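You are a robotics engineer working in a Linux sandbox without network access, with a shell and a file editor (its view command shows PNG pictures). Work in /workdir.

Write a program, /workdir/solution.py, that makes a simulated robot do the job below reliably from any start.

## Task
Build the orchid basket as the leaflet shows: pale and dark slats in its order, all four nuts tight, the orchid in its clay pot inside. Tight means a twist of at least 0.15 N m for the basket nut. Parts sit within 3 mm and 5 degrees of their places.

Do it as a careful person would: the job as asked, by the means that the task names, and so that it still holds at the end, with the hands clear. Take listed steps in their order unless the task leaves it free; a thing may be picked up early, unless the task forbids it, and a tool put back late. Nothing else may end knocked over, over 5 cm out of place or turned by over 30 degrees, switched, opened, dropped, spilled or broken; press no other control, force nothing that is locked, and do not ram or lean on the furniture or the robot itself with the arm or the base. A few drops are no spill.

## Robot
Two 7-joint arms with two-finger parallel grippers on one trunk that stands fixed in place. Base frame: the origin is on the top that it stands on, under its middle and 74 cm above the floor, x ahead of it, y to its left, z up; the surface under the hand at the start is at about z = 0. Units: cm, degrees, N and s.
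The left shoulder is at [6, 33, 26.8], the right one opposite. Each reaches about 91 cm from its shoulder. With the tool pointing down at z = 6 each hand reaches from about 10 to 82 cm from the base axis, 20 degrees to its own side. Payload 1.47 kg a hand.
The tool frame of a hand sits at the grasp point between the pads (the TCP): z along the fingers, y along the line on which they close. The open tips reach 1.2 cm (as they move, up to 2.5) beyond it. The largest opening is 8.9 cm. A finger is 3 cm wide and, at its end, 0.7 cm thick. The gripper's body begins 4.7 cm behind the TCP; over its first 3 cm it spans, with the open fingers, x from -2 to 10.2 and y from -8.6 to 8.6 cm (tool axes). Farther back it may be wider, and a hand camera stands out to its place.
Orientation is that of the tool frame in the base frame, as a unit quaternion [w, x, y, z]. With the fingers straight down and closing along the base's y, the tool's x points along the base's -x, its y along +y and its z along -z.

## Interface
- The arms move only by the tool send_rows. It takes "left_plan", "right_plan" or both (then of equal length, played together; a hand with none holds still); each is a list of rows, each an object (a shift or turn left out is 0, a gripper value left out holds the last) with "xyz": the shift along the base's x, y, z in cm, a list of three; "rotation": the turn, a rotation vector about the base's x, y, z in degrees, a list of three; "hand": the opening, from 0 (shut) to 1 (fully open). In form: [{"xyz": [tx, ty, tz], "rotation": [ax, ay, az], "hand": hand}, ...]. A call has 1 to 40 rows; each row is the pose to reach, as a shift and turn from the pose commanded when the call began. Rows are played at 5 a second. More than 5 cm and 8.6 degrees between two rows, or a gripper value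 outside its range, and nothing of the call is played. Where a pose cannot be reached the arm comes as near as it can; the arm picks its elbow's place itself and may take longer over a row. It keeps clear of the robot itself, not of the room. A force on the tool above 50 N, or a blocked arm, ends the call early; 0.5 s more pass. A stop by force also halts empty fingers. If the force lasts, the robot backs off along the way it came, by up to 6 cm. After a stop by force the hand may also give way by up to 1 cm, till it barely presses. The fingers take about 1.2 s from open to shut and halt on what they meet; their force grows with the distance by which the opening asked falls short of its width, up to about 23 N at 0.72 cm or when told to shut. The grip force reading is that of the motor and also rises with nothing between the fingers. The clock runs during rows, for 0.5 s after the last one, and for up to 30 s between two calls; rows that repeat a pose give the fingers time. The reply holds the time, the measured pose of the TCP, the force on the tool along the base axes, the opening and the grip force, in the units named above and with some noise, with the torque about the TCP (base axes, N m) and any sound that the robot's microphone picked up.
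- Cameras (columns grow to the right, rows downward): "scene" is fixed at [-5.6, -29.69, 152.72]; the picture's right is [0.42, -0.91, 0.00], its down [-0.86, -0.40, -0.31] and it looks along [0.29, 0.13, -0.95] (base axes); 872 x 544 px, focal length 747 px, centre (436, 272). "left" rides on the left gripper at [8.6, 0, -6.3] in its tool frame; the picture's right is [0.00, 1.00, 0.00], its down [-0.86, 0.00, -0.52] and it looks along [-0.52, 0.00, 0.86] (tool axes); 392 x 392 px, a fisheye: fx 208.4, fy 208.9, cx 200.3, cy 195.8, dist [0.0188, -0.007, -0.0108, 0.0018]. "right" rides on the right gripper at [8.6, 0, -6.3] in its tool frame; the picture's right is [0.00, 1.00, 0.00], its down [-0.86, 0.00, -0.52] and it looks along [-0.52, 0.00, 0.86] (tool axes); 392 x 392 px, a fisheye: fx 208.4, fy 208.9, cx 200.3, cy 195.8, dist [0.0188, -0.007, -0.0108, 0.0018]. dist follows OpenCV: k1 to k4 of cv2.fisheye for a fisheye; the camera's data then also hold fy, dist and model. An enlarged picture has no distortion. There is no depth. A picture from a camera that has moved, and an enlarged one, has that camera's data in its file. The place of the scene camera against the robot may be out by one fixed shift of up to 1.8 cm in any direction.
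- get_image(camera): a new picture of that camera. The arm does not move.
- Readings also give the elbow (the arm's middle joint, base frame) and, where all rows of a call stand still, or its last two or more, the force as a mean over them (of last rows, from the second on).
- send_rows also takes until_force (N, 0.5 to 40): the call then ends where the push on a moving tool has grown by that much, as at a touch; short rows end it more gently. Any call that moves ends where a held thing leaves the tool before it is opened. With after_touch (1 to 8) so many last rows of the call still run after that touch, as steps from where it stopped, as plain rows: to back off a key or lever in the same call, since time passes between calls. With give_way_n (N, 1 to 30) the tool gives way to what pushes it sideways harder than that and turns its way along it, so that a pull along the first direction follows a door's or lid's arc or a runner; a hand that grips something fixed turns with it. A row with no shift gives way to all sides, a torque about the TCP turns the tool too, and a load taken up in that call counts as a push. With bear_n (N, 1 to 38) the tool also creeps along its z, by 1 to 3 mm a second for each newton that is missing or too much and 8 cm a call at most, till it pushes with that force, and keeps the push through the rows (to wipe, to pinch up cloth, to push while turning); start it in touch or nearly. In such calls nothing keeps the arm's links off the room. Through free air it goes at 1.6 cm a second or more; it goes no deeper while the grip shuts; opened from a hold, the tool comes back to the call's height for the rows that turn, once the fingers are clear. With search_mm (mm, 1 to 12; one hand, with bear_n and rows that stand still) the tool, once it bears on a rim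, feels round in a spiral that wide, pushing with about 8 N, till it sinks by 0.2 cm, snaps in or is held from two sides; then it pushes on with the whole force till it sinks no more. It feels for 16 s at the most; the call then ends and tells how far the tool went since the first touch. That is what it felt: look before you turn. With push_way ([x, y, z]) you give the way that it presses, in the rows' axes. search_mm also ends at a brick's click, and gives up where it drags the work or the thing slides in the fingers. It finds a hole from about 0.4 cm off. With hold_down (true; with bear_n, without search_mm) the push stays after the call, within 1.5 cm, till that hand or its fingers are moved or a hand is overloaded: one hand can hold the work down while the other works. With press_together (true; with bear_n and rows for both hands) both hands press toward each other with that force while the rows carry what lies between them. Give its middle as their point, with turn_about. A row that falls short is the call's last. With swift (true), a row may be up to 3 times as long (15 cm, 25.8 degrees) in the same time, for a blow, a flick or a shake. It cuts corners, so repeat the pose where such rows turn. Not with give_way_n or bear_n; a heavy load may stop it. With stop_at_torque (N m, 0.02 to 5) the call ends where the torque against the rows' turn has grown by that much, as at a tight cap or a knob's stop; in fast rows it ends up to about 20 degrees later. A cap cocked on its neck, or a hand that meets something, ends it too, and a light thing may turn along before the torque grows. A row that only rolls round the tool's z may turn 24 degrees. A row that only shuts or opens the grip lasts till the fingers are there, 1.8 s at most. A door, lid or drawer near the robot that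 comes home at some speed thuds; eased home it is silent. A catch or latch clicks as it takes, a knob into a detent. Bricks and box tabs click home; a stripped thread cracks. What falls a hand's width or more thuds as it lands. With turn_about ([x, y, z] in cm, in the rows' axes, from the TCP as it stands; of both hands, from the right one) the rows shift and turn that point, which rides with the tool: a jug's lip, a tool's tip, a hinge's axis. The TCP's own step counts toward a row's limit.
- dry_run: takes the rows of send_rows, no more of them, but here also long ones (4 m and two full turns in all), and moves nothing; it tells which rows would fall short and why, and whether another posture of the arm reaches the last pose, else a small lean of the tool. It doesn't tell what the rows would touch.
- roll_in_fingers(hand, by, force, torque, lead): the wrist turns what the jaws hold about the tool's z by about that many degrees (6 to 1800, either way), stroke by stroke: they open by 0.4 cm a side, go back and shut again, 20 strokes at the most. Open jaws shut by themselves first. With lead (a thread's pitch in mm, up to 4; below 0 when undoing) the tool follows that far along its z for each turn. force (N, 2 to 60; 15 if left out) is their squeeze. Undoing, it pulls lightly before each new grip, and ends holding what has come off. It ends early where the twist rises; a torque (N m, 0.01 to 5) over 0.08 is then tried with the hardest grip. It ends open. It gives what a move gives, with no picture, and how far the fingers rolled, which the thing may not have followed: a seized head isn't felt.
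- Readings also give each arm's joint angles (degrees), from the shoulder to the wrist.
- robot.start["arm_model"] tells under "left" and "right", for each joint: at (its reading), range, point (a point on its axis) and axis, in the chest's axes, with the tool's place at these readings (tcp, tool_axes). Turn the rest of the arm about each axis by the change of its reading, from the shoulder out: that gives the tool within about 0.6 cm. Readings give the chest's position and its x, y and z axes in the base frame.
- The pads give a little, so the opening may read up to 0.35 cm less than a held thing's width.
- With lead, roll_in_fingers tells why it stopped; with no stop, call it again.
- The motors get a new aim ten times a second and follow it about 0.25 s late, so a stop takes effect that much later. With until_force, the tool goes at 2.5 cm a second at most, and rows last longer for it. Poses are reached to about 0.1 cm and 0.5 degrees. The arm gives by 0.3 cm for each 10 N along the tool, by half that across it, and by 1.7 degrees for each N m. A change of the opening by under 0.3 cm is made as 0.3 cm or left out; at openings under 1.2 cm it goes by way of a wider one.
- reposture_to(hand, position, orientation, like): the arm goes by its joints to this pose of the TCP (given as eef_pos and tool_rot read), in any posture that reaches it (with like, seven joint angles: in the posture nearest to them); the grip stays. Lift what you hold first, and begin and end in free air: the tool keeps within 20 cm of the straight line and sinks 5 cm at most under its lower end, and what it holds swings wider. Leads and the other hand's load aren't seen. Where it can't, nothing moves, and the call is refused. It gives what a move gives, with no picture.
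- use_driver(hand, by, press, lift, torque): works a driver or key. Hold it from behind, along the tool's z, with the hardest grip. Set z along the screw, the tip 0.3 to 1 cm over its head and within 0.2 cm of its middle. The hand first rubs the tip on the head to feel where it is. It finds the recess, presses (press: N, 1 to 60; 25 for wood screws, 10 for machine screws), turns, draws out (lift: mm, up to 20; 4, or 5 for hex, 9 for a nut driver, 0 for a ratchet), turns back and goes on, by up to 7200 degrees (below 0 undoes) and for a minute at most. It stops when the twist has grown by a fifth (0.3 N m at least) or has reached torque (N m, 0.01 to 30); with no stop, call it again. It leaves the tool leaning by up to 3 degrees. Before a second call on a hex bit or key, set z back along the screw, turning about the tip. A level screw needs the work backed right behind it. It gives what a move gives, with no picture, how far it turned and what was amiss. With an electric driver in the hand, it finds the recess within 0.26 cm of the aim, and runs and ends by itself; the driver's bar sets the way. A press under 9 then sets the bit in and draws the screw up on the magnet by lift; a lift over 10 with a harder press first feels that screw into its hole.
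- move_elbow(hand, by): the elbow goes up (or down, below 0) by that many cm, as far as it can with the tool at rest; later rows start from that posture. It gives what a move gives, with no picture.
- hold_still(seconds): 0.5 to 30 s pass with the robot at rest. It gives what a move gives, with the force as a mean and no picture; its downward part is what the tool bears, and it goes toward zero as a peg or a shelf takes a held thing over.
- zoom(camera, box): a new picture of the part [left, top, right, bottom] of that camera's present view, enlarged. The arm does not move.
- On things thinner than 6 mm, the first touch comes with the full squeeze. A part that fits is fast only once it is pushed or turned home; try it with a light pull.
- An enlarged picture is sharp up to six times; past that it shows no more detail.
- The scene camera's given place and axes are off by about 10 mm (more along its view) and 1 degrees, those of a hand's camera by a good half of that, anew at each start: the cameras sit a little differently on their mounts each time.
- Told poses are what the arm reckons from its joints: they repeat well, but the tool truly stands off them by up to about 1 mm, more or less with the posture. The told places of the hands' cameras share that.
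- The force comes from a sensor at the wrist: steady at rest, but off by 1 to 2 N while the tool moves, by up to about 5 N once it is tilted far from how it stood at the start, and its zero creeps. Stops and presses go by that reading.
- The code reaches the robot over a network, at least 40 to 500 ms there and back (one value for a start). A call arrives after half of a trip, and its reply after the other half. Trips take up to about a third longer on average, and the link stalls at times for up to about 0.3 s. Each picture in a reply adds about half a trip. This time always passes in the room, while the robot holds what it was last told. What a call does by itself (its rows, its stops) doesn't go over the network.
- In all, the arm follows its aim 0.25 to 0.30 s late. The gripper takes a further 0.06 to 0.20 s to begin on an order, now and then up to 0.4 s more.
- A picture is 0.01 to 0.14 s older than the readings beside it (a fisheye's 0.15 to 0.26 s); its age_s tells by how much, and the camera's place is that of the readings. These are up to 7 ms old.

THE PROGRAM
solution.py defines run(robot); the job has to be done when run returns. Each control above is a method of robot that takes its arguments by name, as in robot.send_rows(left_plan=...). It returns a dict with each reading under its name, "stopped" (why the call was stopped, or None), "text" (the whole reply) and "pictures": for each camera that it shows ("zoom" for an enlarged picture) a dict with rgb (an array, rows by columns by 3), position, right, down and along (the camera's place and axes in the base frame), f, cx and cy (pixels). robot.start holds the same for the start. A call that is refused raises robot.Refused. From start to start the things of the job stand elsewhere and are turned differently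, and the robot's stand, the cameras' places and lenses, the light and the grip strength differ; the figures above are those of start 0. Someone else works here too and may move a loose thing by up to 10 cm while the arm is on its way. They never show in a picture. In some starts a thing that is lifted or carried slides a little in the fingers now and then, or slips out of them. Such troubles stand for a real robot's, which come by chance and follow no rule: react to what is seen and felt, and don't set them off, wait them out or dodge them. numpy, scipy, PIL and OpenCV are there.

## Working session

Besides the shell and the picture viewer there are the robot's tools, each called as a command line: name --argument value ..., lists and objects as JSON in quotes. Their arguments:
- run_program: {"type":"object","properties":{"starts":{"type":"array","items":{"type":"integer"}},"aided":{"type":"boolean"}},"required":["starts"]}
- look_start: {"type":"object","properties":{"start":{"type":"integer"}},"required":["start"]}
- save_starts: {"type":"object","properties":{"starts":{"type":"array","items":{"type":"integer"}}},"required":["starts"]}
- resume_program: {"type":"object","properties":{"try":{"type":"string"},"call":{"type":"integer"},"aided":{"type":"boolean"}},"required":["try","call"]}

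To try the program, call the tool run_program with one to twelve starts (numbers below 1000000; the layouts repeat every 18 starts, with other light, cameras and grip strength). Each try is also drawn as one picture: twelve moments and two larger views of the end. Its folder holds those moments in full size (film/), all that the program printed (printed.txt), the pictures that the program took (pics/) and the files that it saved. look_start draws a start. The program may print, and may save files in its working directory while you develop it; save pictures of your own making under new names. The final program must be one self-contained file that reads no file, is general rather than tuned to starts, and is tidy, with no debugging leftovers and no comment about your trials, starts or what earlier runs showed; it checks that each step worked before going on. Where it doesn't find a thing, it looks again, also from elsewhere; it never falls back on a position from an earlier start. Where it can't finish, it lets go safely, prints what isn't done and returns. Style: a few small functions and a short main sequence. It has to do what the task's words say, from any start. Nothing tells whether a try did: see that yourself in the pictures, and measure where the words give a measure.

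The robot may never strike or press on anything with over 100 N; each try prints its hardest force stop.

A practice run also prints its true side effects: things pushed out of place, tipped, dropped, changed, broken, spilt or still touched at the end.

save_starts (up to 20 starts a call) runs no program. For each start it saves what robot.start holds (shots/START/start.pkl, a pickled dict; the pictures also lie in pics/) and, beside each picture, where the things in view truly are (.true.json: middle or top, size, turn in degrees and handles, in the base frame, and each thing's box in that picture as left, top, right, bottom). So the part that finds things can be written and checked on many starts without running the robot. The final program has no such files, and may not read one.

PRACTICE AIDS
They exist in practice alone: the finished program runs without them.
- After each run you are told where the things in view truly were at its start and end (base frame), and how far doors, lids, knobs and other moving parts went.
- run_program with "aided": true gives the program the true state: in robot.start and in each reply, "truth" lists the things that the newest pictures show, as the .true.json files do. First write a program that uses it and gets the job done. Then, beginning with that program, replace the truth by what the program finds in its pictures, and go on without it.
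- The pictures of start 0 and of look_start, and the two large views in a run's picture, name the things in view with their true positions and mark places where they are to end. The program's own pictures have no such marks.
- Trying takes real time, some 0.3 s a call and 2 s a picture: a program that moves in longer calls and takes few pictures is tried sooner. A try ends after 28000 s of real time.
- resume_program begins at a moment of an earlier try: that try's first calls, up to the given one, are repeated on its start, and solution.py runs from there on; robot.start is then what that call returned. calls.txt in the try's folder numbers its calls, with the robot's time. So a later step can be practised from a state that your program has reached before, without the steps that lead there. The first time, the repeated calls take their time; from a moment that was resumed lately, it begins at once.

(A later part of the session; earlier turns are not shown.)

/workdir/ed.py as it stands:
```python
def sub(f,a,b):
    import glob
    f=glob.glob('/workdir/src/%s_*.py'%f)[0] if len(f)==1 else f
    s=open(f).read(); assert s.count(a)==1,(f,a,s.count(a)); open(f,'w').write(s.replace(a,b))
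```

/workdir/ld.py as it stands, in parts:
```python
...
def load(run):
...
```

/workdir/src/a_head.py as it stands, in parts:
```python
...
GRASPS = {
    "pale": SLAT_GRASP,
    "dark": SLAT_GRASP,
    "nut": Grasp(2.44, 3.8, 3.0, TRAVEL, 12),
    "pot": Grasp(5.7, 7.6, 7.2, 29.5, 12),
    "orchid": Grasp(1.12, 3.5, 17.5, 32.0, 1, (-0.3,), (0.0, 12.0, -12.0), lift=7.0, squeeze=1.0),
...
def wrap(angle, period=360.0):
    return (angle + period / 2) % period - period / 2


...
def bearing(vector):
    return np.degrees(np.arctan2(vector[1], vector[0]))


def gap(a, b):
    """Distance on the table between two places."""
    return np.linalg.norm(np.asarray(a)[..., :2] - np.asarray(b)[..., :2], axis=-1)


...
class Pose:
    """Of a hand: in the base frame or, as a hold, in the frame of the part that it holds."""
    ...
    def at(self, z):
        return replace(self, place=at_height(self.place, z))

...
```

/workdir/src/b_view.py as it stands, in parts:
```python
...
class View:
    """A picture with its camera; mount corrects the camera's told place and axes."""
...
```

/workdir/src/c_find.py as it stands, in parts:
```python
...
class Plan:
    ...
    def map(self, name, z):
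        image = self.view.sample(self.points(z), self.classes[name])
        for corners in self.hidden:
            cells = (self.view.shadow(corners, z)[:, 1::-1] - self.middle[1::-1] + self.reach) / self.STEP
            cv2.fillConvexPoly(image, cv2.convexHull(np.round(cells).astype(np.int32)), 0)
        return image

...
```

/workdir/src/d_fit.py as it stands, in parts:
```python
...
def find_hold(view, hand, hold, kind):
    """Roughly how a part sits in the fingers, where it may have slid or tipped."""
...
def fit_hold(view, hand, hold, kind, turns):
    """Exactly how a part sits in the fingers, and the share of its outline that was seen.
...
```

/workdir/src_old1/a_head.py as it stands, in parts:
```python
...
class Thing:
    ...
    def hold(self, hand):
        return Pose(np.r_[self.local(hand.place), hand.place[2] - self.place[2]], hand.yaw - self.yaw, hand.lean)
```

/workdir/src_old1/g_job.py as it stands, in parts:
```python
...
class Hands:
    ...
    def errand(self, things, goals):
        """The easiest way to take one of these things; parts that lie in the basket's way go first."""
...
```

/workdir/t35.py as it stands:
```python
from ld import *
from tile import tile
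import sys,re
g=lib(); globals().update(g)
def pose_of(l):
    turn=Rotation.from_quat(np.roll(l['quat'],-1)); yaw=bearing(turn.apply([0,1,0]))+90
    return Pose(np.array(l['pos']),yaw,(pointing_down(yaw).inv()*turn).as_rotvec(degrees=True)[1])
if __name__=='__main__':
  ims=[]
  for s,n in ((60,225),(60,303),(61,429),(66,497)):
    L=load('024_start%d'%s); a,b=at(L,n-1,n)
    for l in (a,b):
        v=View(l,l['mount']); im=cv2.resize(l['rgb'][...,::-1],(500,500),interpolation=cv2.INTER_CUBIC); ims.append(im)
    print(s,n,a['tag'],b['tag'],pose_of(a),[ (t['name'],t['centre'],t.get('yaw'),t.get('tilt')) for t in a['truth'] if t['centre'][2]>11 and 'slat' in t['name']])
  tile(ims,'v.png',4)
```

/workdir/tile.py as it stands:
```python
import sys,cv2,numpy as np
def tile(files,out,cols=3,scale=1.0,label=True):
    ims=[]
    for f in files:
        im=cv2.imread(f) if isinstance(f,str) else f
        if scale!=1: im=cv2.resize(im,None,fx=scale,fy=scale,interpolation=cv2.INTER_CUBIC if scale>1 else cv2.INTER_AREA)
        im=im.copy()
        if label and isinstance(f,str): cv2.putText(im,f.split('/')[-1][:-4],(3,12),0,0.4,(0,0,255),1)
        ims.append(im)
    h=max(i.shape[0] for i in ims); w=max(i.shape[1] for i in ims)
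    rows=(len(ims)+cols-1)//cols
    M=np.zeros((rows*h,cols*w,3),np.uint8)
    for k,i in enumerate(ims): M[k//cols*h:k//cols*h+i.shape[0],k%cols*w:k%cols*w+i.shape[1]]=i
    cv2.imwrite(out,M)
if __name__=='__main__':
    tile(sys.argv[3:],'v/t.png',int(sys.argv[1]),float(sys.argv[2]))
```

View /workdir/v.png

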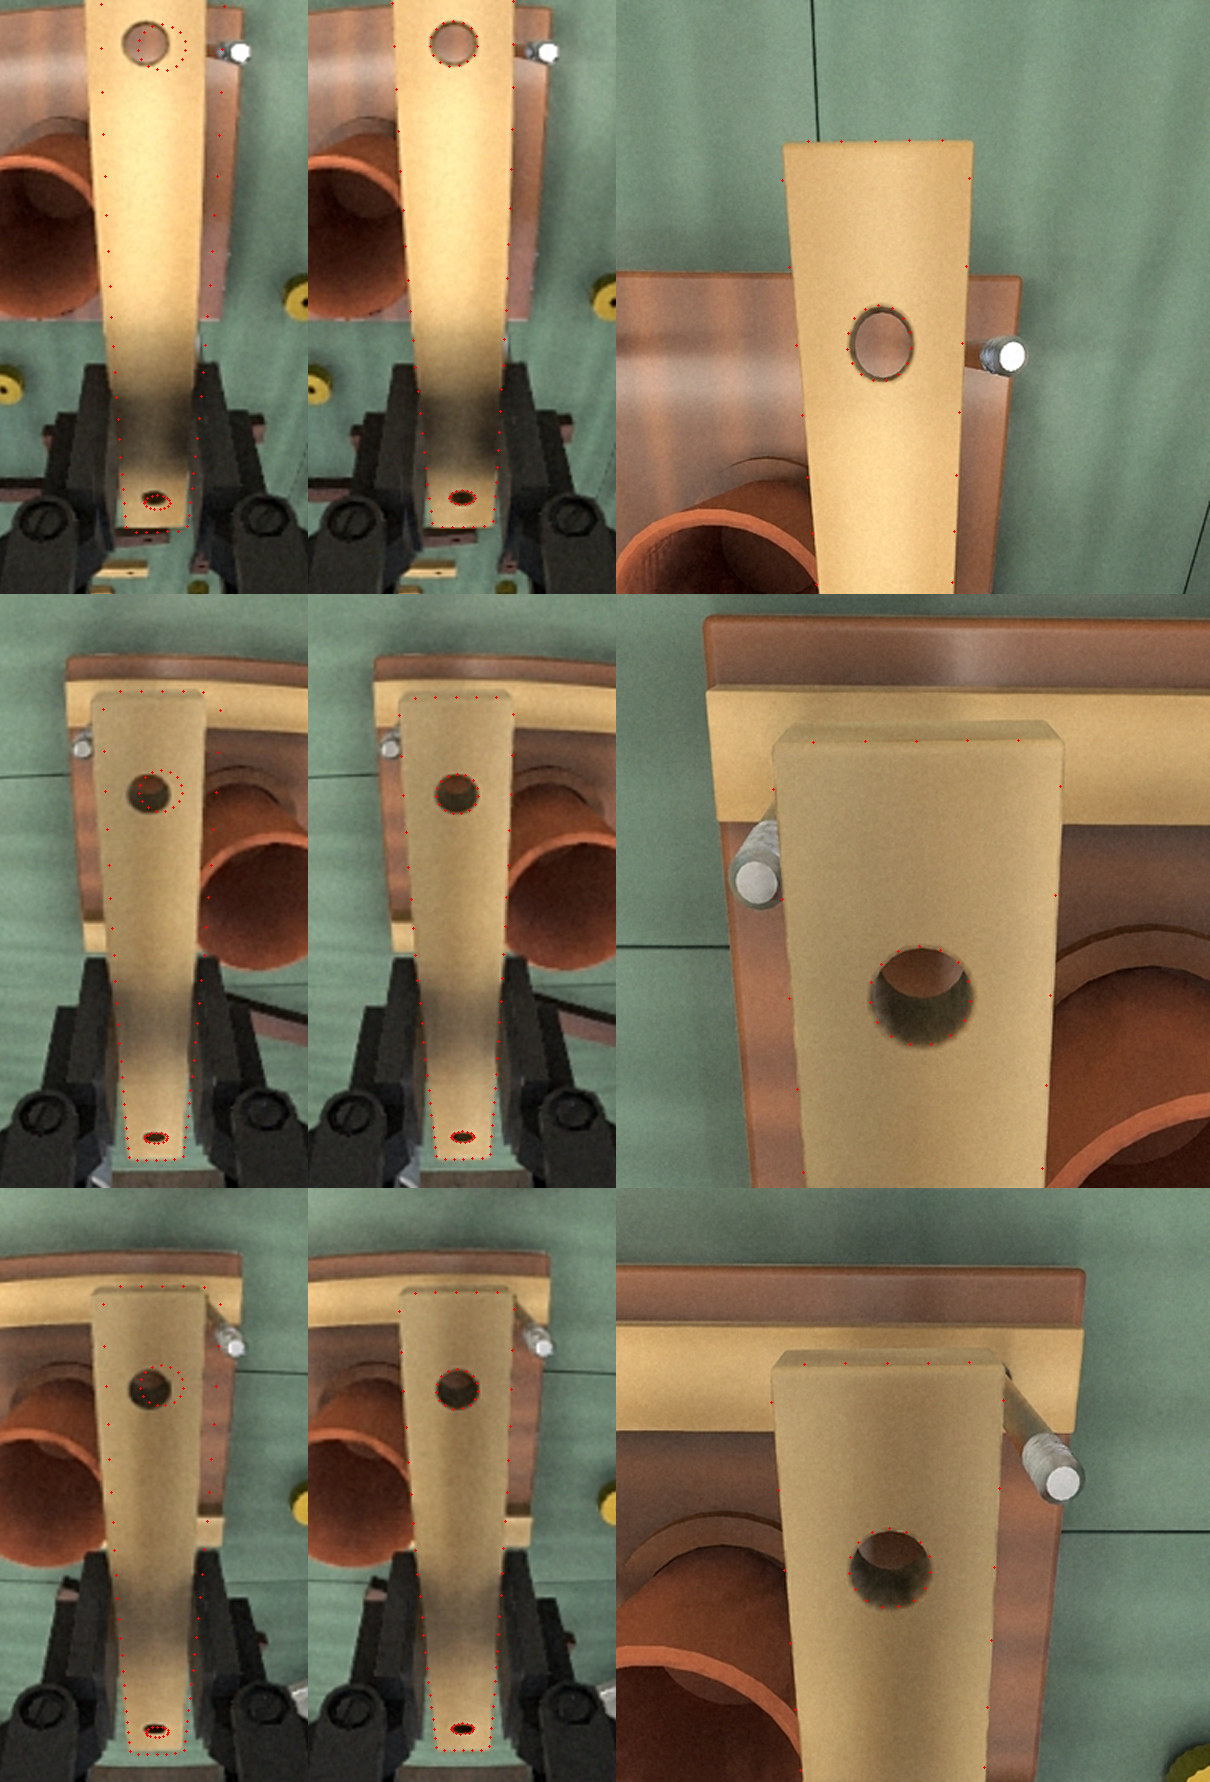

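```bash
cd /workdir && cat > e1.py <<'EOF'
from ed import sub
sub('d','''def fit_mount(views):''','''def measure_hold(view, hand, hold, kind):
    """The best fit of a held part, from where it should be and from where it seems to have slid."""
    guesses = [hold] + [find_hold(view, hand, replace(hold, place=hold.place + [0, aside, 0]), kind) for aside in (-0.15, 0, 0.15)]
    fits = [fit_hold(view, hand, guess, kind, (0.01 if kind == "nut" else 1, 2)) for guess in guesses]
    return max(fits, key=lambda fit: fit[1])


def fit_mount(views):''')
sub('g','''fit_hold(view, arm.pose, find_hold(view, arm.pose, errand.hold, kind), kind, (0.01 if kind == "nut" else 1, 2))''','''measure_hold(view, arm.pose, errand.hold, kind)''')
EOF
python3 e1.py; cat > t40.py <<'EOF'
from t35 import *
import time
for s in map(int,sys.argv[1:]):
    L=load('024_start%d'%s); out=[]
    for l in open(f'runs/024_start{s}/notes.txt'):
        m=re.search(r'pick (pale|dark|nut) (\w+) .* hold (\S+) (\S+) cost',l)
        if m: last=m
        a=re.search(r'#(\d+) +aim \[(.*?)\] (\S+) \[(.*?)\] (\S+) (\S+) (\S+) rod',l)
        if a:
            p,z=at(L,int(a[1])-1,int(a[1])); k=last[1]; lean=float(last[4])
            h0=Pose(np.array([float(last[3]),0,GRASPS[k].height+1.2*abs(np.sin(np.radians(lean)))]),0.,lean); t=time.time()
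            h,w=measure_hold(View(p,p['mount']),pose_of(p),h0,k); t=time.time()-t
            h,n=fit_hold(View(z,z['mount']),pose_of(p),h,k,(0.01, 2 if k == "nut" else 0.01))
            old=np.array(a[4].split(),float)
            if abs(old-h.place).max()>.06 or min(w,n)<.7: print(s,a[1],k,old,a[6],a[3],a[7],'->',h.place,'%.2f %.2f %.2f %.1fs'%(h.lean,w,n,t),flush=True)
EOF
(python3 t40.py 60 61 54 > o1.txt & python3 t40.py 66 57 69 > o2.txt; wait); cat o1.txt o2.txt
```

```text
60 118 pale [-2.29 -0.05  2.34] -9.78 0.60 0.50 -> [-2.86 -0.11  2.84] -0.07 0.89 1.00 2.0s
60 126 pale [-2.27 -0.03  2.31] -9.97 0.54 0.43 -> [-2.85 -0.1   2.86] -0.01 0.91 1.00 1.7s
60 134 pale [-2.24 -0.04  2.31] -9.92 0.51 0.47 -> [-2.84 -0.12  2.91] 0.14 0.90 1.00 1.6s
60 142 pale [-2.25 -0.03  2.36] -10.59 0.52 0.47 -> [-2.84 -0.1   2.88] -0.08 0.90 1.00 1.8s
60 225 pale [-0.2  -0.11  2.8 ] 1.24 0.68 0.53 -> [ 0.12 -0.12  2.84] 0.48 0.84 1.00 1.9s
60 233 pale [-0.22 -0.16  2.81] 0.79 0.71 0.53 -> [ 0.11 -0.16  2.84] 0.50 0.83 0.93 1.7s
60 241 pale [-0.21 -0.15  2.85] 0.83 0.68 0.50 -> [ 0.09 -0.14  2.85] 0.61 0.85 0.97 1.7s
60 249 pale [-0.16 -0.14  2.86] 0.93 0.66 0.53 -> [ 0.15 -0.14  2.85] 0.48 0.87 1.00 1.5s
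60 303 pale [-0.22 -0.06  2.12] -5.19 0.54 0.43 -> [ 0.16 -0.14  2.9 ] -0.31 0.90 0.97 1.5s
60 311 pale [-0.6  -0.03  1.86] -6.08 0.55 0.53 -> [ 0.15 -0.14  2.93] -0.20 0.90 0.97 1.5s
60 319 pale [-0.29  0.02  1.64] -6.14 0.52 0.57 -> [ 0.16 -0.12  2.9 ] -0.10 0.90 1.00 1.6s
60 327 pale [-0.17 -0.09  2.54] -5.19 0.52 0.53 -> [ 0.15 -0.13  2.94] -0.26 0.90 0.93 1.6s
61 429 pale [4.14 0.01 2.46] -16.94 0.45 0.46 -> [3.18 0.28 4.12] -8.89 0.54 0.51 1.9s
61 437 pale [0.4  0.22 2.61] -14.48 0.43 0.44 -> [2.88 0.24 3.95] -9.59 0.55 0.50 1.7s
61 445 pale [0.34 0.09 2.43] -11.77 0.46 0.47 -> [2.57 0.32 3.28] -10.71 0.52 0.57 1.4s
61 453 pale [0.31 0.09 2.44] -12.80 0.52 0.47 -> [0.32 0.12 2.44] -12.66 0.54 0.43 1.6s
61 475 pale [4.98 0.03 3.32] -26.01 0.38 0.64 -> [2.58 0.36 3.25] -10.20 0.52 0.53 1.6s
61 483 pale [ 5.1  -0.09  3.39] -25.32 0.49 0.46 -> [2.37 0.42 3.37] -10.97 0.52 0.59 1.6s
61 491 pale [5.19 0.21 3.39] -26.56 0.52 0.57 -> [4.8  0.15 3.16] -26.65 0.52 0.57 2.2s
61 499 pale [3.19 0.02 2.5 ] -25.42 0.51 0.47 -> [3.62 0.03 2.54] -25.70 0.45 0.50 1.4s
66 497 dark [-0.02 -0.05  2.6 ] -0.33 0.49 0.47 -> [-0.04 -0.16  2.37] 2.60 0.52 0.43 1.7s
66 505 dark [-0.04  0.07  2.51] 1.39 0.40 0.40 -> [-0.08 -0.04  2.23] 2.85 0.51 0.43 1.7s
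66 513 dark [-0.07  0.    2.46] 0.67 0.43 0.47 -> [-0.05 -0.16  2.58] 0.15 0.44 0.40 1.7s
66 521 dark [-0.05 -0.04  2.5 ] 1.19 0.48 0.43 -> [ 3.33 -0.    4.51] -10.46 0.56 0.45 1.6s
```

```bash
cd /workdir && cat > t41.py <<'EOF'
from t35 import *
import pickle
ims=[]
for s,a,b in ((57,100,108),(66,240,248),(69,462,478)):
  C=pickle.load(open(f'runs/024_start{s}/calls.pkl','rb')); L=load('024_start%d'%s)
  for c in C[a:b]:
    r=c['r']; side='right'
    if side+'_eef_pos' in r: print(s,c['n'],c['name'],r[side+'_eef_pos'],r[side+'_force'],r[side+'_wrist_torque'],r[side+'_grip_width'],(r['stopped'] or '')[:40])
  for l in L:
    if a<l['n']<=b and (l['tag'].startswith('approach') or l['tag'].startswith('pick')): ims.append(l['rgb'][...,::-1].copy()); print(l['n'],l['tag'],[(t['name'][:4],t['centre'],t['yaw']) for t in l['truth'] if gap(t['centre'],l['pos'])<9])
tile(ims,'v.png',4,1.2)
EOF
python3 t41.py
```

```text
57 101 send_rows [34.25, -3.75, 24.98] [-0.3, -0.2, 0.3] [0.02, -0.04, -0.01] 2.88 
57 102 send_rows [34.28, -3.7, 10.26] [0.0, 0.0, 0.4] [0.0, 0.01, 0.01] 2.88 
57 104 send_rows [34.35, -4.0, 9.18] [-0.1, -0.1, 0.2] [0.01, -0.01, 0.0] 2.88 
57 105 send_rows [34.43, -3.91, 9.17] [-0.1, 0.1, 0.3] [-0.02, -0.01, 0.0] 2.88 
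57 106 send_rows [34.45, -3.99, 3.7] [0.1, 0.1, 1.0] [0.0, -0.01, 0.01] 2.88 stopped in row 12 (right hand): the forc
57 107 send_rows [34.33, -3.93, 25.02] [-0.1, 0.2, 0.3] [-0.05, -0.02, 0.0] 2.88 
103 approach/fetch [('pale', [34.4, -4.0, 0.6], -8.0), ('pale', [34.0, 2.1, 0.6], 0.0)]
108 pick/fetch [('pale', [28.6, -1.2, 0.6], -8.0), ('pale', [34.0, 2.1, 0.6], 0.0)]
66 241 reposture_to [27.15, -23.58, 24.98] [0.8, 0.0, -0.2] [-0.03, 0.11, 0.0] 2.93 
66 242 send_rows [30.31, -23.36, 10.47] [1.3, 0.4, -0.5] [-0.06, 0.17, -0.01] 2.93 
66 244 send_rows [30.62, -23.27, 9.43] [0.7, 0.5, -0.1] [-0.08, 0.08, -0.02] 2.93 
66 245 send_rows [31.87, -23.12, 3.97] [0.9, 0.8, 2.3] [-0.16, 0.11, -0.03] 2.93 
66 246 send_rows [31.78, -23.16, 3.94] [1.2, 0.4, 1.0] [-0.12, 0.08, 0.0] 2.93 stopped in row 3 (right hand): the force
66 247 send_rows [27.18, -23.34, 24.96] [1.0, 0.3, -0.4] [-0.06, 0.13, -0.01] 2.93 
243 approach/fetch [('dark', [33.9, -23.1, 0.6], 3.0), ('dark', [25.6, -29.2, 0.6], 5.0), ('pale', [28.1, -16.7, 3.5], 180.0)]
248 pick/fetch [('dark', [26.7, -24.9, 0.6], 3.0), ('dark', [25.6, -29.2, 0.6], 5.0), ('pale', [28.1, -16.7, 3.5], 180.0)]
69 463 reposture_to [30.39, -31.43, 25.0] [-0.3, 0.0, 0.2] [0.0, -0.05, 0.0] 2.89 
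69 464 send_rows [30.32, -31.31, 10.2] [-0.4, -0.2, 0.0] [0.04, -0.05, 0.01] 2.89 
69 466 send_rows [30.49, -31.63, 9.26] [-0.4, 0.0, 0.2] [0.0, -0.06, 0.01] 2.89 
69 467 send_rows [30.45, -31.58, 9.13] [-0.4, -0.1, -0.1] [0.02, -0.06, 0.01] 2.89 
69 468 send_rows [30.5, -31.57, 3.69] [-0.2, 0.1, 1.7] [-0.04, -0.1, 0.02] 2.89 stopped in row 12 (right hand): the forc
69 469 send_rows [30.38, -31.52, 25.02] [-0.6, 0.1, 0.0] [-0.02, -0.09, 0.0] 2.89 
69 472 send_rows [30.55, -31.46, 10.17] [-0.4, 0.1, 0.3] [-0.01, -0.05, 0.0] 2.89 
69 474 send_rows [30.46, -31.52, 9.16] [-0.4, 0.2, 0.2] [-0.03, -0.06, 0.01] 2.89 
69 475 send_rows [30.49, -31.52, 3.65] [-0.6, 0.0, 0.3] [0.0, -0.09, 0.02] 2.89 
69 476 send_rows [30.49, -31.52, 3.64] [-0.7, -0.2, 0.4] [0.04, -0.08, 0.01] 2.89 stopped in row 2 (right hand): the force
69 477 send_rows [30.43, -31.57, 25.0] [-0.6, -0.1, -0.1] [0.02, -0.08, 0.0] 2.89 
465 approach/fetch [('dark', [31.9, -31.6, 0.6], 1.0), ('dark', [32.7, -34.5, 0.6], 2.0)]
470 pick/fetch [('dark', [31.9, -31.6, 0.6], 1.0), ('dark', [32.7, -34.5, 0.6], 2.0)]
473 approach/fetch [('dark', [31.9, -31.6, 0.6], 1.0), ('dark', [32.7, -34.5, 0.6], 2.0)]
478 pick/fetch [('dark', [31.9, -31.6, 0.6], 1.0), ('dark', [32.7, -34.5, 0.6], 2.0)]
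```

View /workdir/v.png

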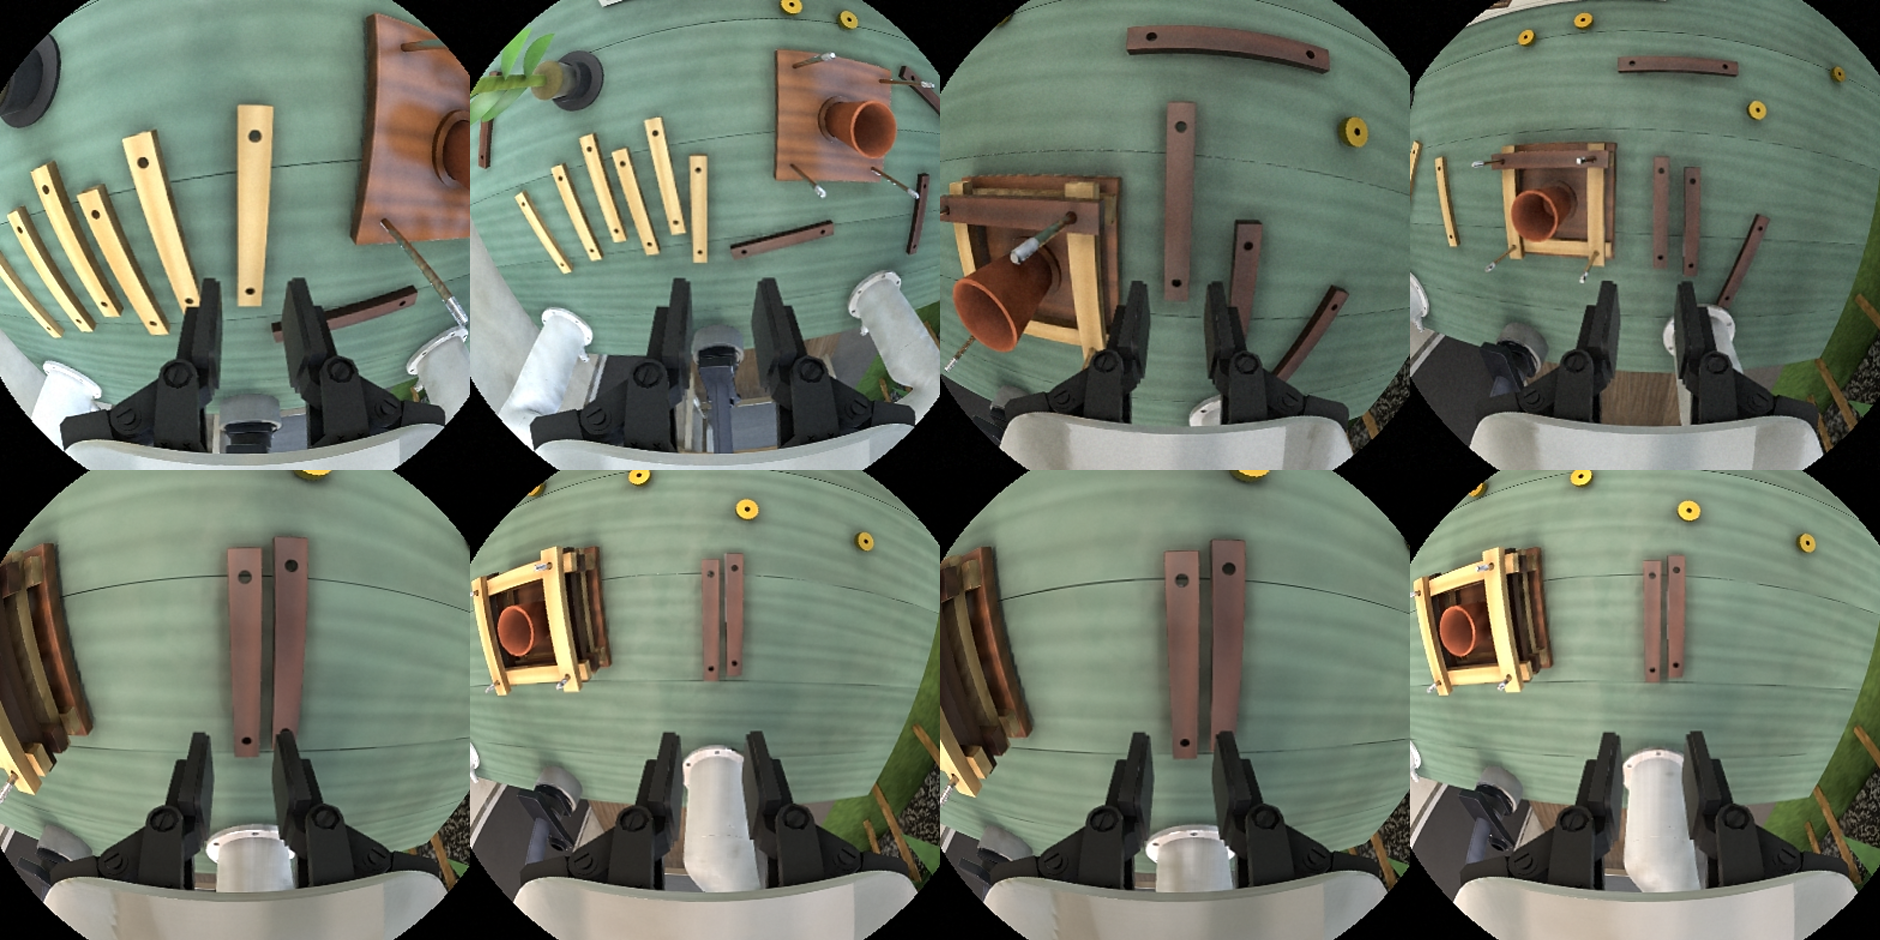

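```bash
cd /workdir && cat > t42.py <<'EOF'
from t35 import *
import pickle,glob
for f in sorted(glob.glob('runs/024_start*/calls.pkl')):
  C=pickle.load(open(f,'rb')); grp=[]; out=[]
  for i,c in enumerate(C):
    if c['name']=='roll_in_fingers':
        r=c['r']; side=c['kw']['hand']; sh=np.array([6,33 if side=='left' else -33,26.8])
        if C[i-1]['name']!='roll_in_fingers':
            p=pose_of(dict(pos=C[i-1]['r'][side+'_eef_pos'],quat=C[i-1]['r'][side+'_tool_rot'])); 
            out.append('\n %s #%d %s r %.1f az %.0f tw %.0f J %s:'%(f[14:16],c['n'],side[0],gap(p.place,sh),bearing(p.place-sh),wrap(p.yaw-bearing(p.place-sh)),np.round(C[i-1]['r'][side+'_joint angles']).astype(int)))
        out.append(' %d%s'%(r['fingers rolled'],'' if not r['stopped'] else '!' if 'torque asked' in r['stopped'] else '['+r['stopped'][:110]+']'))
  print(''.join(out),end='')
EOF
python3 t42.py | cut -c1-420
```

```text
 54 #653 r r 38.7 az 21 tw 9 J [ 22  -9  -1 143   0  45  -8]: 360 360 360 360 360 360 27! 1!
 54 #689 l r 57.2 az -65 tw 4 J [ 63  24   2 101  -1  55   5]: 360 360 360 360 360 360 37! 36!
 54 #727 r r 45.1 az 35 tw -8 J [ 33   2   2 132  -1  43   9]: 360 360 360 360 360 360 21! 1!
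 54 #761 r r 36.4 az 47 tw 8 J [ 45 -13   2 147   1  45  -9]: 360 360 360 360 360 360 34! 1!
 56 #527 r r 34.7 az 28 tw -5 J [ 28 -16   0 149   0  47   5]: 360 360 360 360 360 360 27! 1!
 56 #563 r r 25.6 az 44 tw 9 J [ 43 -40   1 167   1  51 -10]: 360 360 360 360 360 360 11! 1!
 56 #601 r r 42.3 az 42 tw 11 J [ 40  -2   1 135   0  46 -11]: 360 360 360 360 360 360 37! 1!
 56 #638 r r 35.6 az 57 tw -4 J [ 54 -15   3 149   2  45   2]: 360 360 360 360 360 360 21! 1!
 58 #588 r r 25.9 az 35 tw -6 J [ 35 -38   0 166   0  51   6]: 360 360 360 360 360 360 47! 1!
 58 #623 r r 14.1 az 41 tw -13 J [ 25 -88  19 181  19  86  -4]: 145[the arm has no room for the strokes] 130[the arm has no room for the strokes] 280 360 282 302 231[the arm has no room for the strokes] 65[the arm has no room for the strokes] 0[the wrist has no room to roll] 0[the wrist has no room to roll] 0[the wrist has no room to roll] 0[the wrist has no room to roll]
 60 #687 r r 38.7 az 21 tw 11 J [ 21 -10   0 144   1  43 -11]: 360 360 360 360 360 360 26! 1!
 60 #723 r r 27.5 az 31 tw 1 J [ 29 -34   2 164   1  49  -1]: 360 360 360 360 360 360 26! 1!
 60 #758 r r 44.1 az 36 tw -6 J [ 33   0   3 134   0  44   6]: 360 360 360 360 360 360 26! 1!
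 60 #817 r r 35.0 az 48 tw 13 J [ 46 -16   2 150   1  45 -14]: 360 360 360 360 360 360 32! 0!
 61 #688 l r 35.7 az -23 tw 9 J [ 22 -14   0 148   0  46   9]: 360 360 360 360 360 360 69! 1!
 61 #727 r r 53.4 az 66 tw 9 J [ 65  17   2 111   0  51  -9]: 360 360 360 360 360 360 27! 1!
 61 #768 l r 29.2 az -5 tw -8 J [  5 -29   0 161   0  46  -9]: 360 360 360 360 360 360 11! 1!
 61 #825 l r 18.6 az -19 tw 8 J [ 18 -63   0 176   0  66   7]: 360 360 360 360 360 360 11! 1!
 62 #551 r r 23.5 az 39 tw -11 J [ 38 -46   1 170   0  54  11]: 360 360 360 360 360 360 11! 2!
 62 #590 r r 16.5 az 68 tw -11 J [ 66 -79   4 181   3  74  10]: 360 360 0[the arm has no room for the strokes] 0[the arm has no room for the strokes] 0[the arm has no room for the strokes] 0[the arm has no room for the strokes] 0[the arm has no room for the strokes] 0[the arm has no room for the strokes] 0[the arm has no room for the strokes] 0[the arm has no room for the strokes] 0[the arm has no room for the stroke
 66 #645 r r 32.3 az 30 tw -1 J [ 29 -21   1 154   0  47   0]: 360 360 360 360 360 360 26! 1!
 66 #681 r r 22.9 az 46 tw 12 J [ 46 -46   0 170   0  57 -13]: 360 360 360 360 360 360 42! 1!
 66 #731 r r 39.5 az 45 tw 13 J [ 43  -7   2 142   1  45 -13]: 360 360 360 360 360 360 36! 9!
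 66 #765 r r 32.7 az 61 tw -3 J [ 58 -22   3 155   2  45   2]: 360 360 360 360 360 360 10! 172! 360 20! 69!
 67 #538 r r 38.3 az 47 tw 9 J [ 46  -9   1 144   1  45 -10]: 360 360 360 360 360 360 17! 1!
 67 #573 r r 30.2 az 32 tw -6 J [ 32 -27   0 159   0  47   7]: 360 360 360 360 360 360 10! 1!
 67 #609 l r 39.9 az -69 tw 3 J [ 63  -6   5 140   1  46   2]: 360 360 360 360 360 360 11! 1!
 67 #645 r r 21.6 az 51 tw 4 J [ 50 -50   2 171   2  59  -5]: 360 360 360 360 360 360 11! 1!
 69 #553 r r 38.4 az 26 tw 5 J [ 26  -9   0 144   0  45  -5]: 360 360 360 360 360 360 34! 0!
 69 #587 r r 27.9 az 37 tw -7 J [ 36 -32   1 162   1  50   6]: 360 360 360 360 360 360 48! 1!
 69 #661 r r 45.4 az 39 tw -10 J [ 38   4   1 129   0  46  10]: 360 360 360 360 360 360 21! 1!
 69 #716 r r 37.7 az 52 tw 4 J [ 51 -10   1 143   0  47  -3]: 360 360 360 360 360 360 20! 1!
 71 #534 l r 33.7 az -10 tw -5 J [ 10 -17   0 151   0  47  -5]: 360 360 360 360 360 360 37! 1!
 71 #572 r r 57.5 az 58 tw -11 J [ 58  25   0 100   0  55  11]: 360 360 360 360 360 360 31! 1!
 71 #630 l r 21.6 az -7 tw -6 J [  7 -52   0 172   0  59  -6]: 360 360 360 360 360 360 34! 1!
 71 #690 l r 22.6 az -37 tw -8 J [ 36 -48   1 171   1  57  -9]: 360 360 360 360 360 360 17! 1!
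```

```bash
cd /workdir && sed -n '/layer nut/,$p' runs/024_start66/notes.txt | grep -v "   nut nut\|pick\|lies" | cut -c1-210 | tail -32; python3 - <<'EOF'
import pickle
C=pickle.load(open('/workdir/runs/024_start66/calls.pkl','rb'))
for c in C[763:778]:
    r=c['r']
    if 'right_eef_pos' in r: print(c['n'],c['name'],r['right_eef_pos'],r['right_force'],r['right_wrist_torque'],r['right_grip_width'],r.get('fingers rolled'),r['stopped'],[ (k,r[k]) for k in r if not k.startswith(('left','right','chest')) and k not in('t','stopped','fingers rolled')])
EOF
```

```text
1995 #737    rolled 36.00 2196.00 the twist at the wrist rose to the torque asked for [34.07 -5.09 12.86] 3.76
2007 #738 STOP 738 roll_in_fingers the twist at the wrist rose to the torque asked for [31.28, 43.76, 33.98] [34.14, -5.0, 12.77]
2007 #738    rolled 9.00 2205.00 the twist at the wrist rose to the torque asked for [34.14 -5.   12.77] 3.76
2012 #742    basket [ 27.88 -10.92] 87.46 0.57
2012 #743    basket [ 27.77 -10.86] 87.26 0.89
2012 #743    nut seen 1.00
2012 #743 layer nut (6.0, 6.0)
2040 #756    basket [ 27.87 -10.86] 87.26 0.59
2040 #757    basket [ 27.76 -10.89] 87.23 0.88
2046 #761    aim [-0.   -0.1   3.05] 0.83 [-0.   -0.07  3.02] 0.00 1.67 0.92 rod [-0.06  0.05] 0.85
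2050 #763    nut foot 11.31 [ 0.8  0.1 -1.3]
2053 #764 STOP 764 send_rows stopped in row 9 (right hand): it sank and bears again, or is held from two sides; the commanded pose is now the measured one [31.28, 43.75, 33.98] [22.08, -4.54, 13.61]
2053 #764    searched 10.59 [ 1.2 -0.2 -0.2]
2238 #771 STOP 771 roll_in_fingers the twist at the wrist rose to the torque asked for [31.28, 43.76, 33.98] [21.81, -4.53, 12.95]
2238 #771    rolled 10.00 2170.00 the twist at the wrist rose to the torque asked for [21.81 -4.53 12.95] 3.76
2271 #772 STOP 772 roll_in_fingers the twist at the wrist rose to the torque asked for [31.28, 43.76, 33.98] [21.89, -4.5, 12.7]
2271 #772    rolled 172.00 2342.00 the twist at the wrist rose to the torque asked for [21.89 -4.5  12.7 ] 3.69
2315 #774 STOP 774 roll_in_fingers the twist at the wrist rose to the torque asked for [31.28, 43.76, 33.98] [22.1, -4.3, 12.66]
2315 #774    rolled 20.00 2722.00 the twist at the wrist rose to the torque asked for [22.1  -4.3  12.66] 3.72
2340 #775 STOP 775 roll_in_fingers the twist at the wrist rose to the torque asked for [31.28, 43.76, 33.98] [22.22, -4.34, 12.66]
2340 #775    rolled 69.00 2791.00 the twist at the wrist rose to the torque asked for [22.22 -4.34 12.66] 3.72
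2347 #779    basket [ 27.8  -10.74] 85.23 0.58
2347 #780    basket [ 27.73 -10.75] 85.37 0.90
2347 #780    nut seen 0.95
2364 #788    cane 0.25 Thing(kind='orchid', place=array([49.25, 26.46,  0.5 ]), yaw=np.float64(105.0), score=np.float32(0.29818606))
2382 #799    basket [ 27.63 -10.65] 85.37 0.60
2382 #800    basket [ 27.69 -10.58] 85.84 0.96
2396 #806    orchid seated [0.   0.09 0.01] [ 0.3 -1.2  0. ] [0.15 0.03 0.  ] [ 64.3   5.1  -0.7 116.1   0.1  58.5 -30.6]
2399 #809    cane 0.25 Thing(kind='orchid', place=array([ 27.84, -10.68,   2.2 ]), yaw=np.float64(86.0), score=np.float32(0.39572278))
2399 #809    orchid is at (array([ 0.15, -0.1 , -0.  ]), np.float64(0.15854599287405335))
2399 #810    cane 0.25 Thing(kind='orchid', place=array([ 27.84, -10.68,   2.2 ]), yaw=np.float64(86.0), score=np.float32(0.40242407))
2399 #810 ALL DONE
764 send_rows [22.08, -4.54, 13.61] [1.2, -0.2, -0.2] [-0.06, 0.2, 0.03] 2.43 None stopped in row 9 (right hand): it sank and bears again, or is held from two sides; the commanded pose is now the measured one [('the right tool went since the first touch', [-0.03, -0.01, -0.64]), ('stopped in row 9 (right hand)', 'it sank and bears again, or is held from two sides; the commanded pose is now the measured one')]
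765 roll_in_fingers [21.86, -4.6, 13.52] [1.1, 0.1, -0.7] [0.0, 0.15, 0.02] 3.76 360.0 None [('strokes', 3)]
766 roll_in_fingers [21.9, -4.52, 13.39] [1.4, 0.1, -0.5] [-0.01, 0.2, 0.0] 3.76 360.0 None [('strokes', 3)]
767 roll_in_fingers [21.84, -4.58, 13.28] [1.3, 0.3, -0.7] [-0.03, 0.2, 0.01] 3.76 360.0 None [('strokes', 3)]
768 roll_in_fingers [21.83, -4.59, 13.17] [1.6, 0.3, -0.1] [-0.05, 0.23, 0.01] 3.76 360.0 None [('strokes', 3)]
769 roll_in_fingers [21.86, -4.58, 13.05] [1.7, 0.9, -0.9] [-0.13, 0.25, 0.01] 3.76 360.0 None [('strokes', 3)]
770 roll_in_fingers [21.85, -4.51, 12.94] [1.4, 0.3, -0.5] [-0.04, 0.21, 0.01] 3.76 360.0 None [('strokes', 3)]
771 roll_in_fingers [21.81, -4.53, 12.95] [1.2, 0.7, -0.5] [-0.09, 0.17, 0.01] 3.76 10.0 the twist at the wrist rose to the torque asked for [('strokes', 2)]
772 roll_in_fingers [21.89, -4.5, 12.7] [1.4, 0.4, -0.6] [-0.04, 0.2, 0.02] 3.69 172.0 the twist at the wrist rose to the torque asked for [('strokes', 5)]
773 roll_in_fingers [22.12, -4.29, 12.68] [0.9, 0.2, -0.7] [-0.01, 0.12, 0.01] 3.76 360.0 None [('strokes', 3)]
774 roll_in_fingers [22.1, -4.3, 12.66] [1.2, 0.6, -0.6] [-0.07, 0.18, 0.01] 3.72 20.0 the twist at the wrist rose to the torque asked for [('strokes', 2)]
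775 roll_in_fingers [22.22, -4.34, 12.66] [1.2, 0.5, -1.0] [-0.06, 0.18, 0.02] 3.72 69.0 the twist at the wrist rose to the torque asked for [('strokes', 4)]
776 send_rows [22.2, -4.38, 25.03] [1.0, 0.6, -0.4] [-0.07, 0.14, 0.01] 3.72 None None []
777 reposture_to [22.25, -4.37, 25.05] [1.3, 0.4, -0.3] [-0.03, 0.18, 0.02] 3.72 None None []
778 reposture_to [25.23, -14.65, 25.03] [1.1, 0.7, -0.6] [-0.08, 0.16, 0.02] 3.72 None None []
```

```bash
cd /workdir && ls runs/024_start66 | head -20; grep -il "crack" runs/024_start*/*.txt; sed -n '770,776p' runs/024_start66/calls.txt | cut -c1-300; python3 - <<'EOF'
import pickle,glob,collections
K=collections.Counter()
for f in glob.glob('/workdir/runs/024_start*/calls.pkl'):
  for c in pickle.load(open(f,'rb')):
    for k,v in c['r'].items():
        if not k.startswith(('left_','right_','chest','stopped in')): K[k if 'sound' not in k and 'heard' not in k else (k,str(v))]+=1
print(K.most_common(20))
EOF
cat runs/024_start66/printed.txt | head -20
```

```text
calls.pkl
calls.txt
el.pkl
film
film.png
log.pkl
notes.txt
pics
printed.txt
solution.py
state.txt
770 2216.6 s roll_in_fingers
771 2238.1 s roll_in_fingers
772 2271.2 s roll_in_fingers
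773 2294.0 s roll_in_fingers
774 2315.2 s roll_in_fingers
775 2340.4 s roll_in_fingers
776 2342.3 s send_rows
[('stopped', 8471), ('t', 6269), ("right joints allow a turn about the tool's z of", 2334), ("left joints allow a turn about the tool's z of", 1615), ('taken', 1585), ('stops so far', 602), ('hardest press of base, trunk or arm so far', 599), ('fingers rolled', 299), ('strokes', 299), ('1.68 times; it has an f, cx and cy of its own', 22), ('1.75 times; it has an f, cx and cy of its own', 16), ('1.70 times; it has an f, cx and cy of its own', 16), ('1.71 times; it has an f, cx and cy of its own', 13), ('1.67 times; it has an f, cx and cy of its own', 12), ('1.76 times; it has an f, cx and cy of its own', 12), ('1.69 times; it has an f, cx and cy of its own', 11), ('the right tool went since the first touch', 11), ('1.16 times; it has an f, cx and cy of its own', 10), ('1.15 times; it has an f, cx and cy of its own', 9), ('1.66 times; it has an f, cx and cy of its own', 9)]
2399 #810 ALL DONE
max elbow y 39.6 side 59.125754047884925 cpu 189 {'reposture_to': 447, 'get_image': 0, 'send_rows': 1072, 'zoom': 0, 'roll_in_fingers': 886}
```

```bash
cd /workdir && python3 - <<'EOF'
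from t35 import *
import pickle
for s,a,b in ((58,620,636),(62,587,596),(61,823,833)):
  C=pickle.load(open(f'/workdir/runs/024_start{s}/calls.pkl','rb')); side='left' if s==61 else 'right'; sh=np.array([6,33 if side=='left' else -33,26.8])
  for c in C[a:b]:
    r=c['r']
    if side+'_eef_pos' in r:
        p=pose_of(dict(pos=r[side+'_eef_pos'],quat=r[side+'_tool_rot']))
        print(s,c['n'],c['name'][:5],p.place,'tw %.0f lean %.1f'%(wrap(p.yaw-bearing(p.place-sh)),p.lean),np.array(r[side+'_joint angles']),r[side+'_force'],r[side+'_grip_width'],r.get('fingers rolled'),r.get('strokes'),r.get(side+" joints allow a turn about the tool's z of"))
print(pickle.load(open('shots/4/start.pkl','rb'))['arm_model']['right']['range'])
EOF
```

```text
58 621 send_ [ 16.66 -23.75  14.62] tw -13 lean 0.9 [ 39.7 -84.8   1.7 180.2   1.5  83.7  11.5] [1.0, -0.5, -0.2] 2.44 None None [130.0, -160.0]
58 622 send_ [ 16.66 -23.72  13.69] tw -13 lean 0.9 [ 24.9 -87.5  19.2 181.   19.   85.7  -3.7] [1.8, -1.9, 1.3] 2.44 None None [20.0, -150.0]
58 623 roll_ [ 16.52 -23.73  13.71] tw -17 lean 1.3 [ 19.9 -90.9  25.1 180.8  24.8  88.8  -4.7] [0.5, -0.3, 0.3] 2.48 145.0 5 None
58 624 roll_ [ 16.39 -23.71  13.67] tw 6 lean 0.7 [ 20.6 -90.7  25.4 180.8  24.6  88.9 -27.1] [0.9, 0.0, 0.1] 2.48 130.0 5 None
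58 625 roll_ [ 16.38 -23.71  13.67] tw 26 lean -0.5 [ 30.9 -85.5  14.4 181.1  13.4  84.3 -36.9] [0.9, -0.7, 0.4] 3.77 280.0 7 None
58 626 roll_ [ 16.23 -23.71  13.51] tw 24 lean -0.5 [ 21.4 -89.2  25.2 180.6  24.2  88.4 -45.4] [0.9, -0.5, 0.0] 3.77 360.0 6 None
58 627 roll_ [ 16.2  -23.71  13.37] tw 18 lean -0.8 [ 25.1 -86.2  20.7 180.9  20.   86.  -35. ] [0.7, -0.3, -0.2] 3.68 282.0 7 None
58 628 roll_ [ 16.14 -23.79  13.19] tw -9 lean -1.0 [ 22.9 -86.6  22.3 180.9  22.   86.7 -10.7] [0.6, -0.3, -0.1] 3.77 302.0 7 None
58 629 roll_ [ 16.19 -23.78  13.03] tw -19 lean -1.1 [ 20.2 -87.3  24.2 181.   24.4  87.5  -3.2] [1.0, -0.6, -0.2] 2.48 231.0 7 None
58 630 roll_ [ 16.11 -23.82  12.98] tw 39 lean -0.3 [ 33.2 -85.1  10.4 182.2  10.7  83.6 -48.4] [0.5, -0.7, -0.4] 2.48 65.0 5 None
58 631 roll_ [ 16.11 -23.82  12.98] tw 39 lean -0.3 [ 33.2 -85.1  10.4 182.2  10.7  83.6 -48.4] [0.4, -0.2, -0.3] 2.48 0.0 0 None
58 632 roll_ [ 16.11 -23.82  12.98] tw 39 lean -0.3 [ 33.2 -85.1  10.4 182.2  10.7  83.6 -48.4] [0.4, -0.1, -0.5] 2.48 0.0 0 None
58 633 roll_ [ 16.11 -23.82  12.98] tw 39 lean -0.3 [ 33.2 -85.1  10.4 182.2  10.7  83.6 -48.4] [0.7, -0.2, -0.4] 2.48 0.0 0 None
58 634 roll_ [ 16.11 -23.82  12.98] tw 39 lean -0.3 [ 33.2 -85.1  10.4 182.2  10.7  83.6 -48.4] [0.5, -0.4, -0.3] 2.48 0.0 0 None
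58 635 send_ [ 16.09 -23.78  25.04] tw 39 lean -0.5 [ 30.  -76.7   6.7 160.7   6.2  96.3 -48.9] [1.3, 0.2, -8.6] 2.52 None None [100.0, -120.0]
58 636 repos [ 15.2  -17.72  25.04] tw -31 lean 0.6 [ 57.5 -65.9   1.1 158.7   0.8  86.7  29.7] [0.6, -0.6, -8.8] 2.48 None None None
62 588 send_ [ 12.39 -17.36  14.44] tw -11 lean 2.6 [ 66.  -75.    2.6 178.9   2.3  73.5   9.5] [0.0, -1.9, 0.2] 2.5 None None [150.0, -170.0]
62 589 send_ [ 12.15 -17.67  13.75] tw -11 lean 3.6 [ 66.4 -78.7   3.5 181.    2.8  74.2   9.9] [0.7, -1.1, 0.3] 2.46 None None [100.0, -160.0]
62 590 roll_ [ 11.91 -17.83  13.81] tw -12 lean 3.8 [ 48.2 -84.8  26.2 180.1  26.2  80.9  -8.4] [0.3, -1.5, -0.1] 3.74 360.0 3 None
62 591 roll_ [ 11.87 -17.75  13.75] tw 107 lean -2.8 [  53.8  -83.6   21.3  180.8   20.9   78.5 -122.6] [0.1, -2.1, 0.0] 3.74 360.0 6 None
62 592 roll_ [ 11.87 -17.79  13.74] tw 107 lean -2.8 [  53.8  -83.6   21.3  180.8   20.8   78.6 -122.6] [0.0, -2.3, 0.0] 2.46 0.0 0 None
62 593 roll_ [ 11.87 -17.79  13.74] tw 107 lean -2.8 [  53.8  -83.6   21.3  180.8   20.8   78.6 -122.6] [-0.1, -1.9, 0.2] 2.46 0.0 0 None
62 594 roll_ [ 11.87 -17.79  13.74] tw 107 lean -2.8 [  53.8  -83.6   21.3  180.8   20.8   78.6 -122.6] [0.2, -1.8, 0.2] 2.46 0.0 0 None
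62 595 roll_ [ 11.87 -17.79  13.74] tw 107 lean -2.8 [  53.8  -83.6   21.3  180.8   20.8   78.6 -122.6] [-0.1, -1.6, 0.4] 2.46 0.0 0 None
62 596 roll_ [ 11.87 -17.79  13.74] tw 107 lean -2.8 [  53.8  -83.6   21.3  180.8   20.8   78.6 -122.6] [0.1, -1.6, 0.2] 2.46 0.0 0 None
61 824 send_ [23.59 26.98 13.67] tw 8 lean 0.5 [ 18.4 -63.1   0.4 176.4   0.5  66.1   7.3] [0.2, -0.2, 1.1] 2.48 None None [240.0, -200.0]
61 825 roll_ [23.67 27.06 13.58] tw -173 lean -0.4 [  49.5  -70.9  -34.2  174.4  -33.3   75.1 -145. ] [0.1, -0.3, 0.7] 3.76 360.0 3 None
61 826 roll_ [23.63 27.13 13.46] tw -173 lean -0.1 [  48.5  -70.6  -34.   174.7  -32.7   74.6 -146.3] [0.3, -0.3, 0.6] 3.76 360.0 3 None
61 827 roll_ [23.58 27.22 13.3 ] tw -173 lean 0.0 [  48.4  -70.8  -34.6  174.8  -33.1   74.7 -146.1] [0.3, -0.4, 0.8] 3.76 360.0 3 None
61 828 roll_ [23.47 27.35 13.29] tw -174 lean 0.5 [  48.5  -70.8  -34.8  174.7  -33.1   75.2 -146.5] [0.3, -0.3, 0.7] 3.76 360.0 3 None
61 829 roll_ [23.48 27.41 13.15] tw -174 lean 0.9 [  48.8  -70.1  -35.2  174.5  -33.3   75.1 -146.3] [0.1, -0.1, 0.8] 3.76 360.0 3 None
61 830 roll_ [23.39 27.49 13.04] tw -175 lean 1.2 [  49.   -70.   -35.7  174.5  -33.7   75.3 -146.8] [0.2, -0.4, 0.7] 3.76 360.0 3 None
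61 831 roll_ [23.41 27.5  13.  ] tw 158 lean 1.0 [  54.2  -73.3  -40.3  173.9  -38.5   78.8 -170. ] [0.1, -0.4, 0.7] 3.76 11.0 2 None
61 832 roll_ [23.43 27.49 12.97] tw -31 lean -0.8 [ 19.  -61.2  -2.  176.6  -1.8  65.5 -29.3] [0.2, -0.5, 0.8] 3.76 1.0 2 None
61 833 send_ [23.45 27.5  25.02] tw -31 lean -0.8 [ 19.5 -63.2  -1.  157.6  -1.2  86.2 -29. ] [0.1, -0.5, 0.6] 3.76 None None [240.0, -210.0]
[[-175.0, 175.0], [-116.0, 118.0], [-175.0, 175.0], [-3.0, 181.0], [-175.0, 175.0], [-95.0, 178.0], [-175.0, 175.0]]
```

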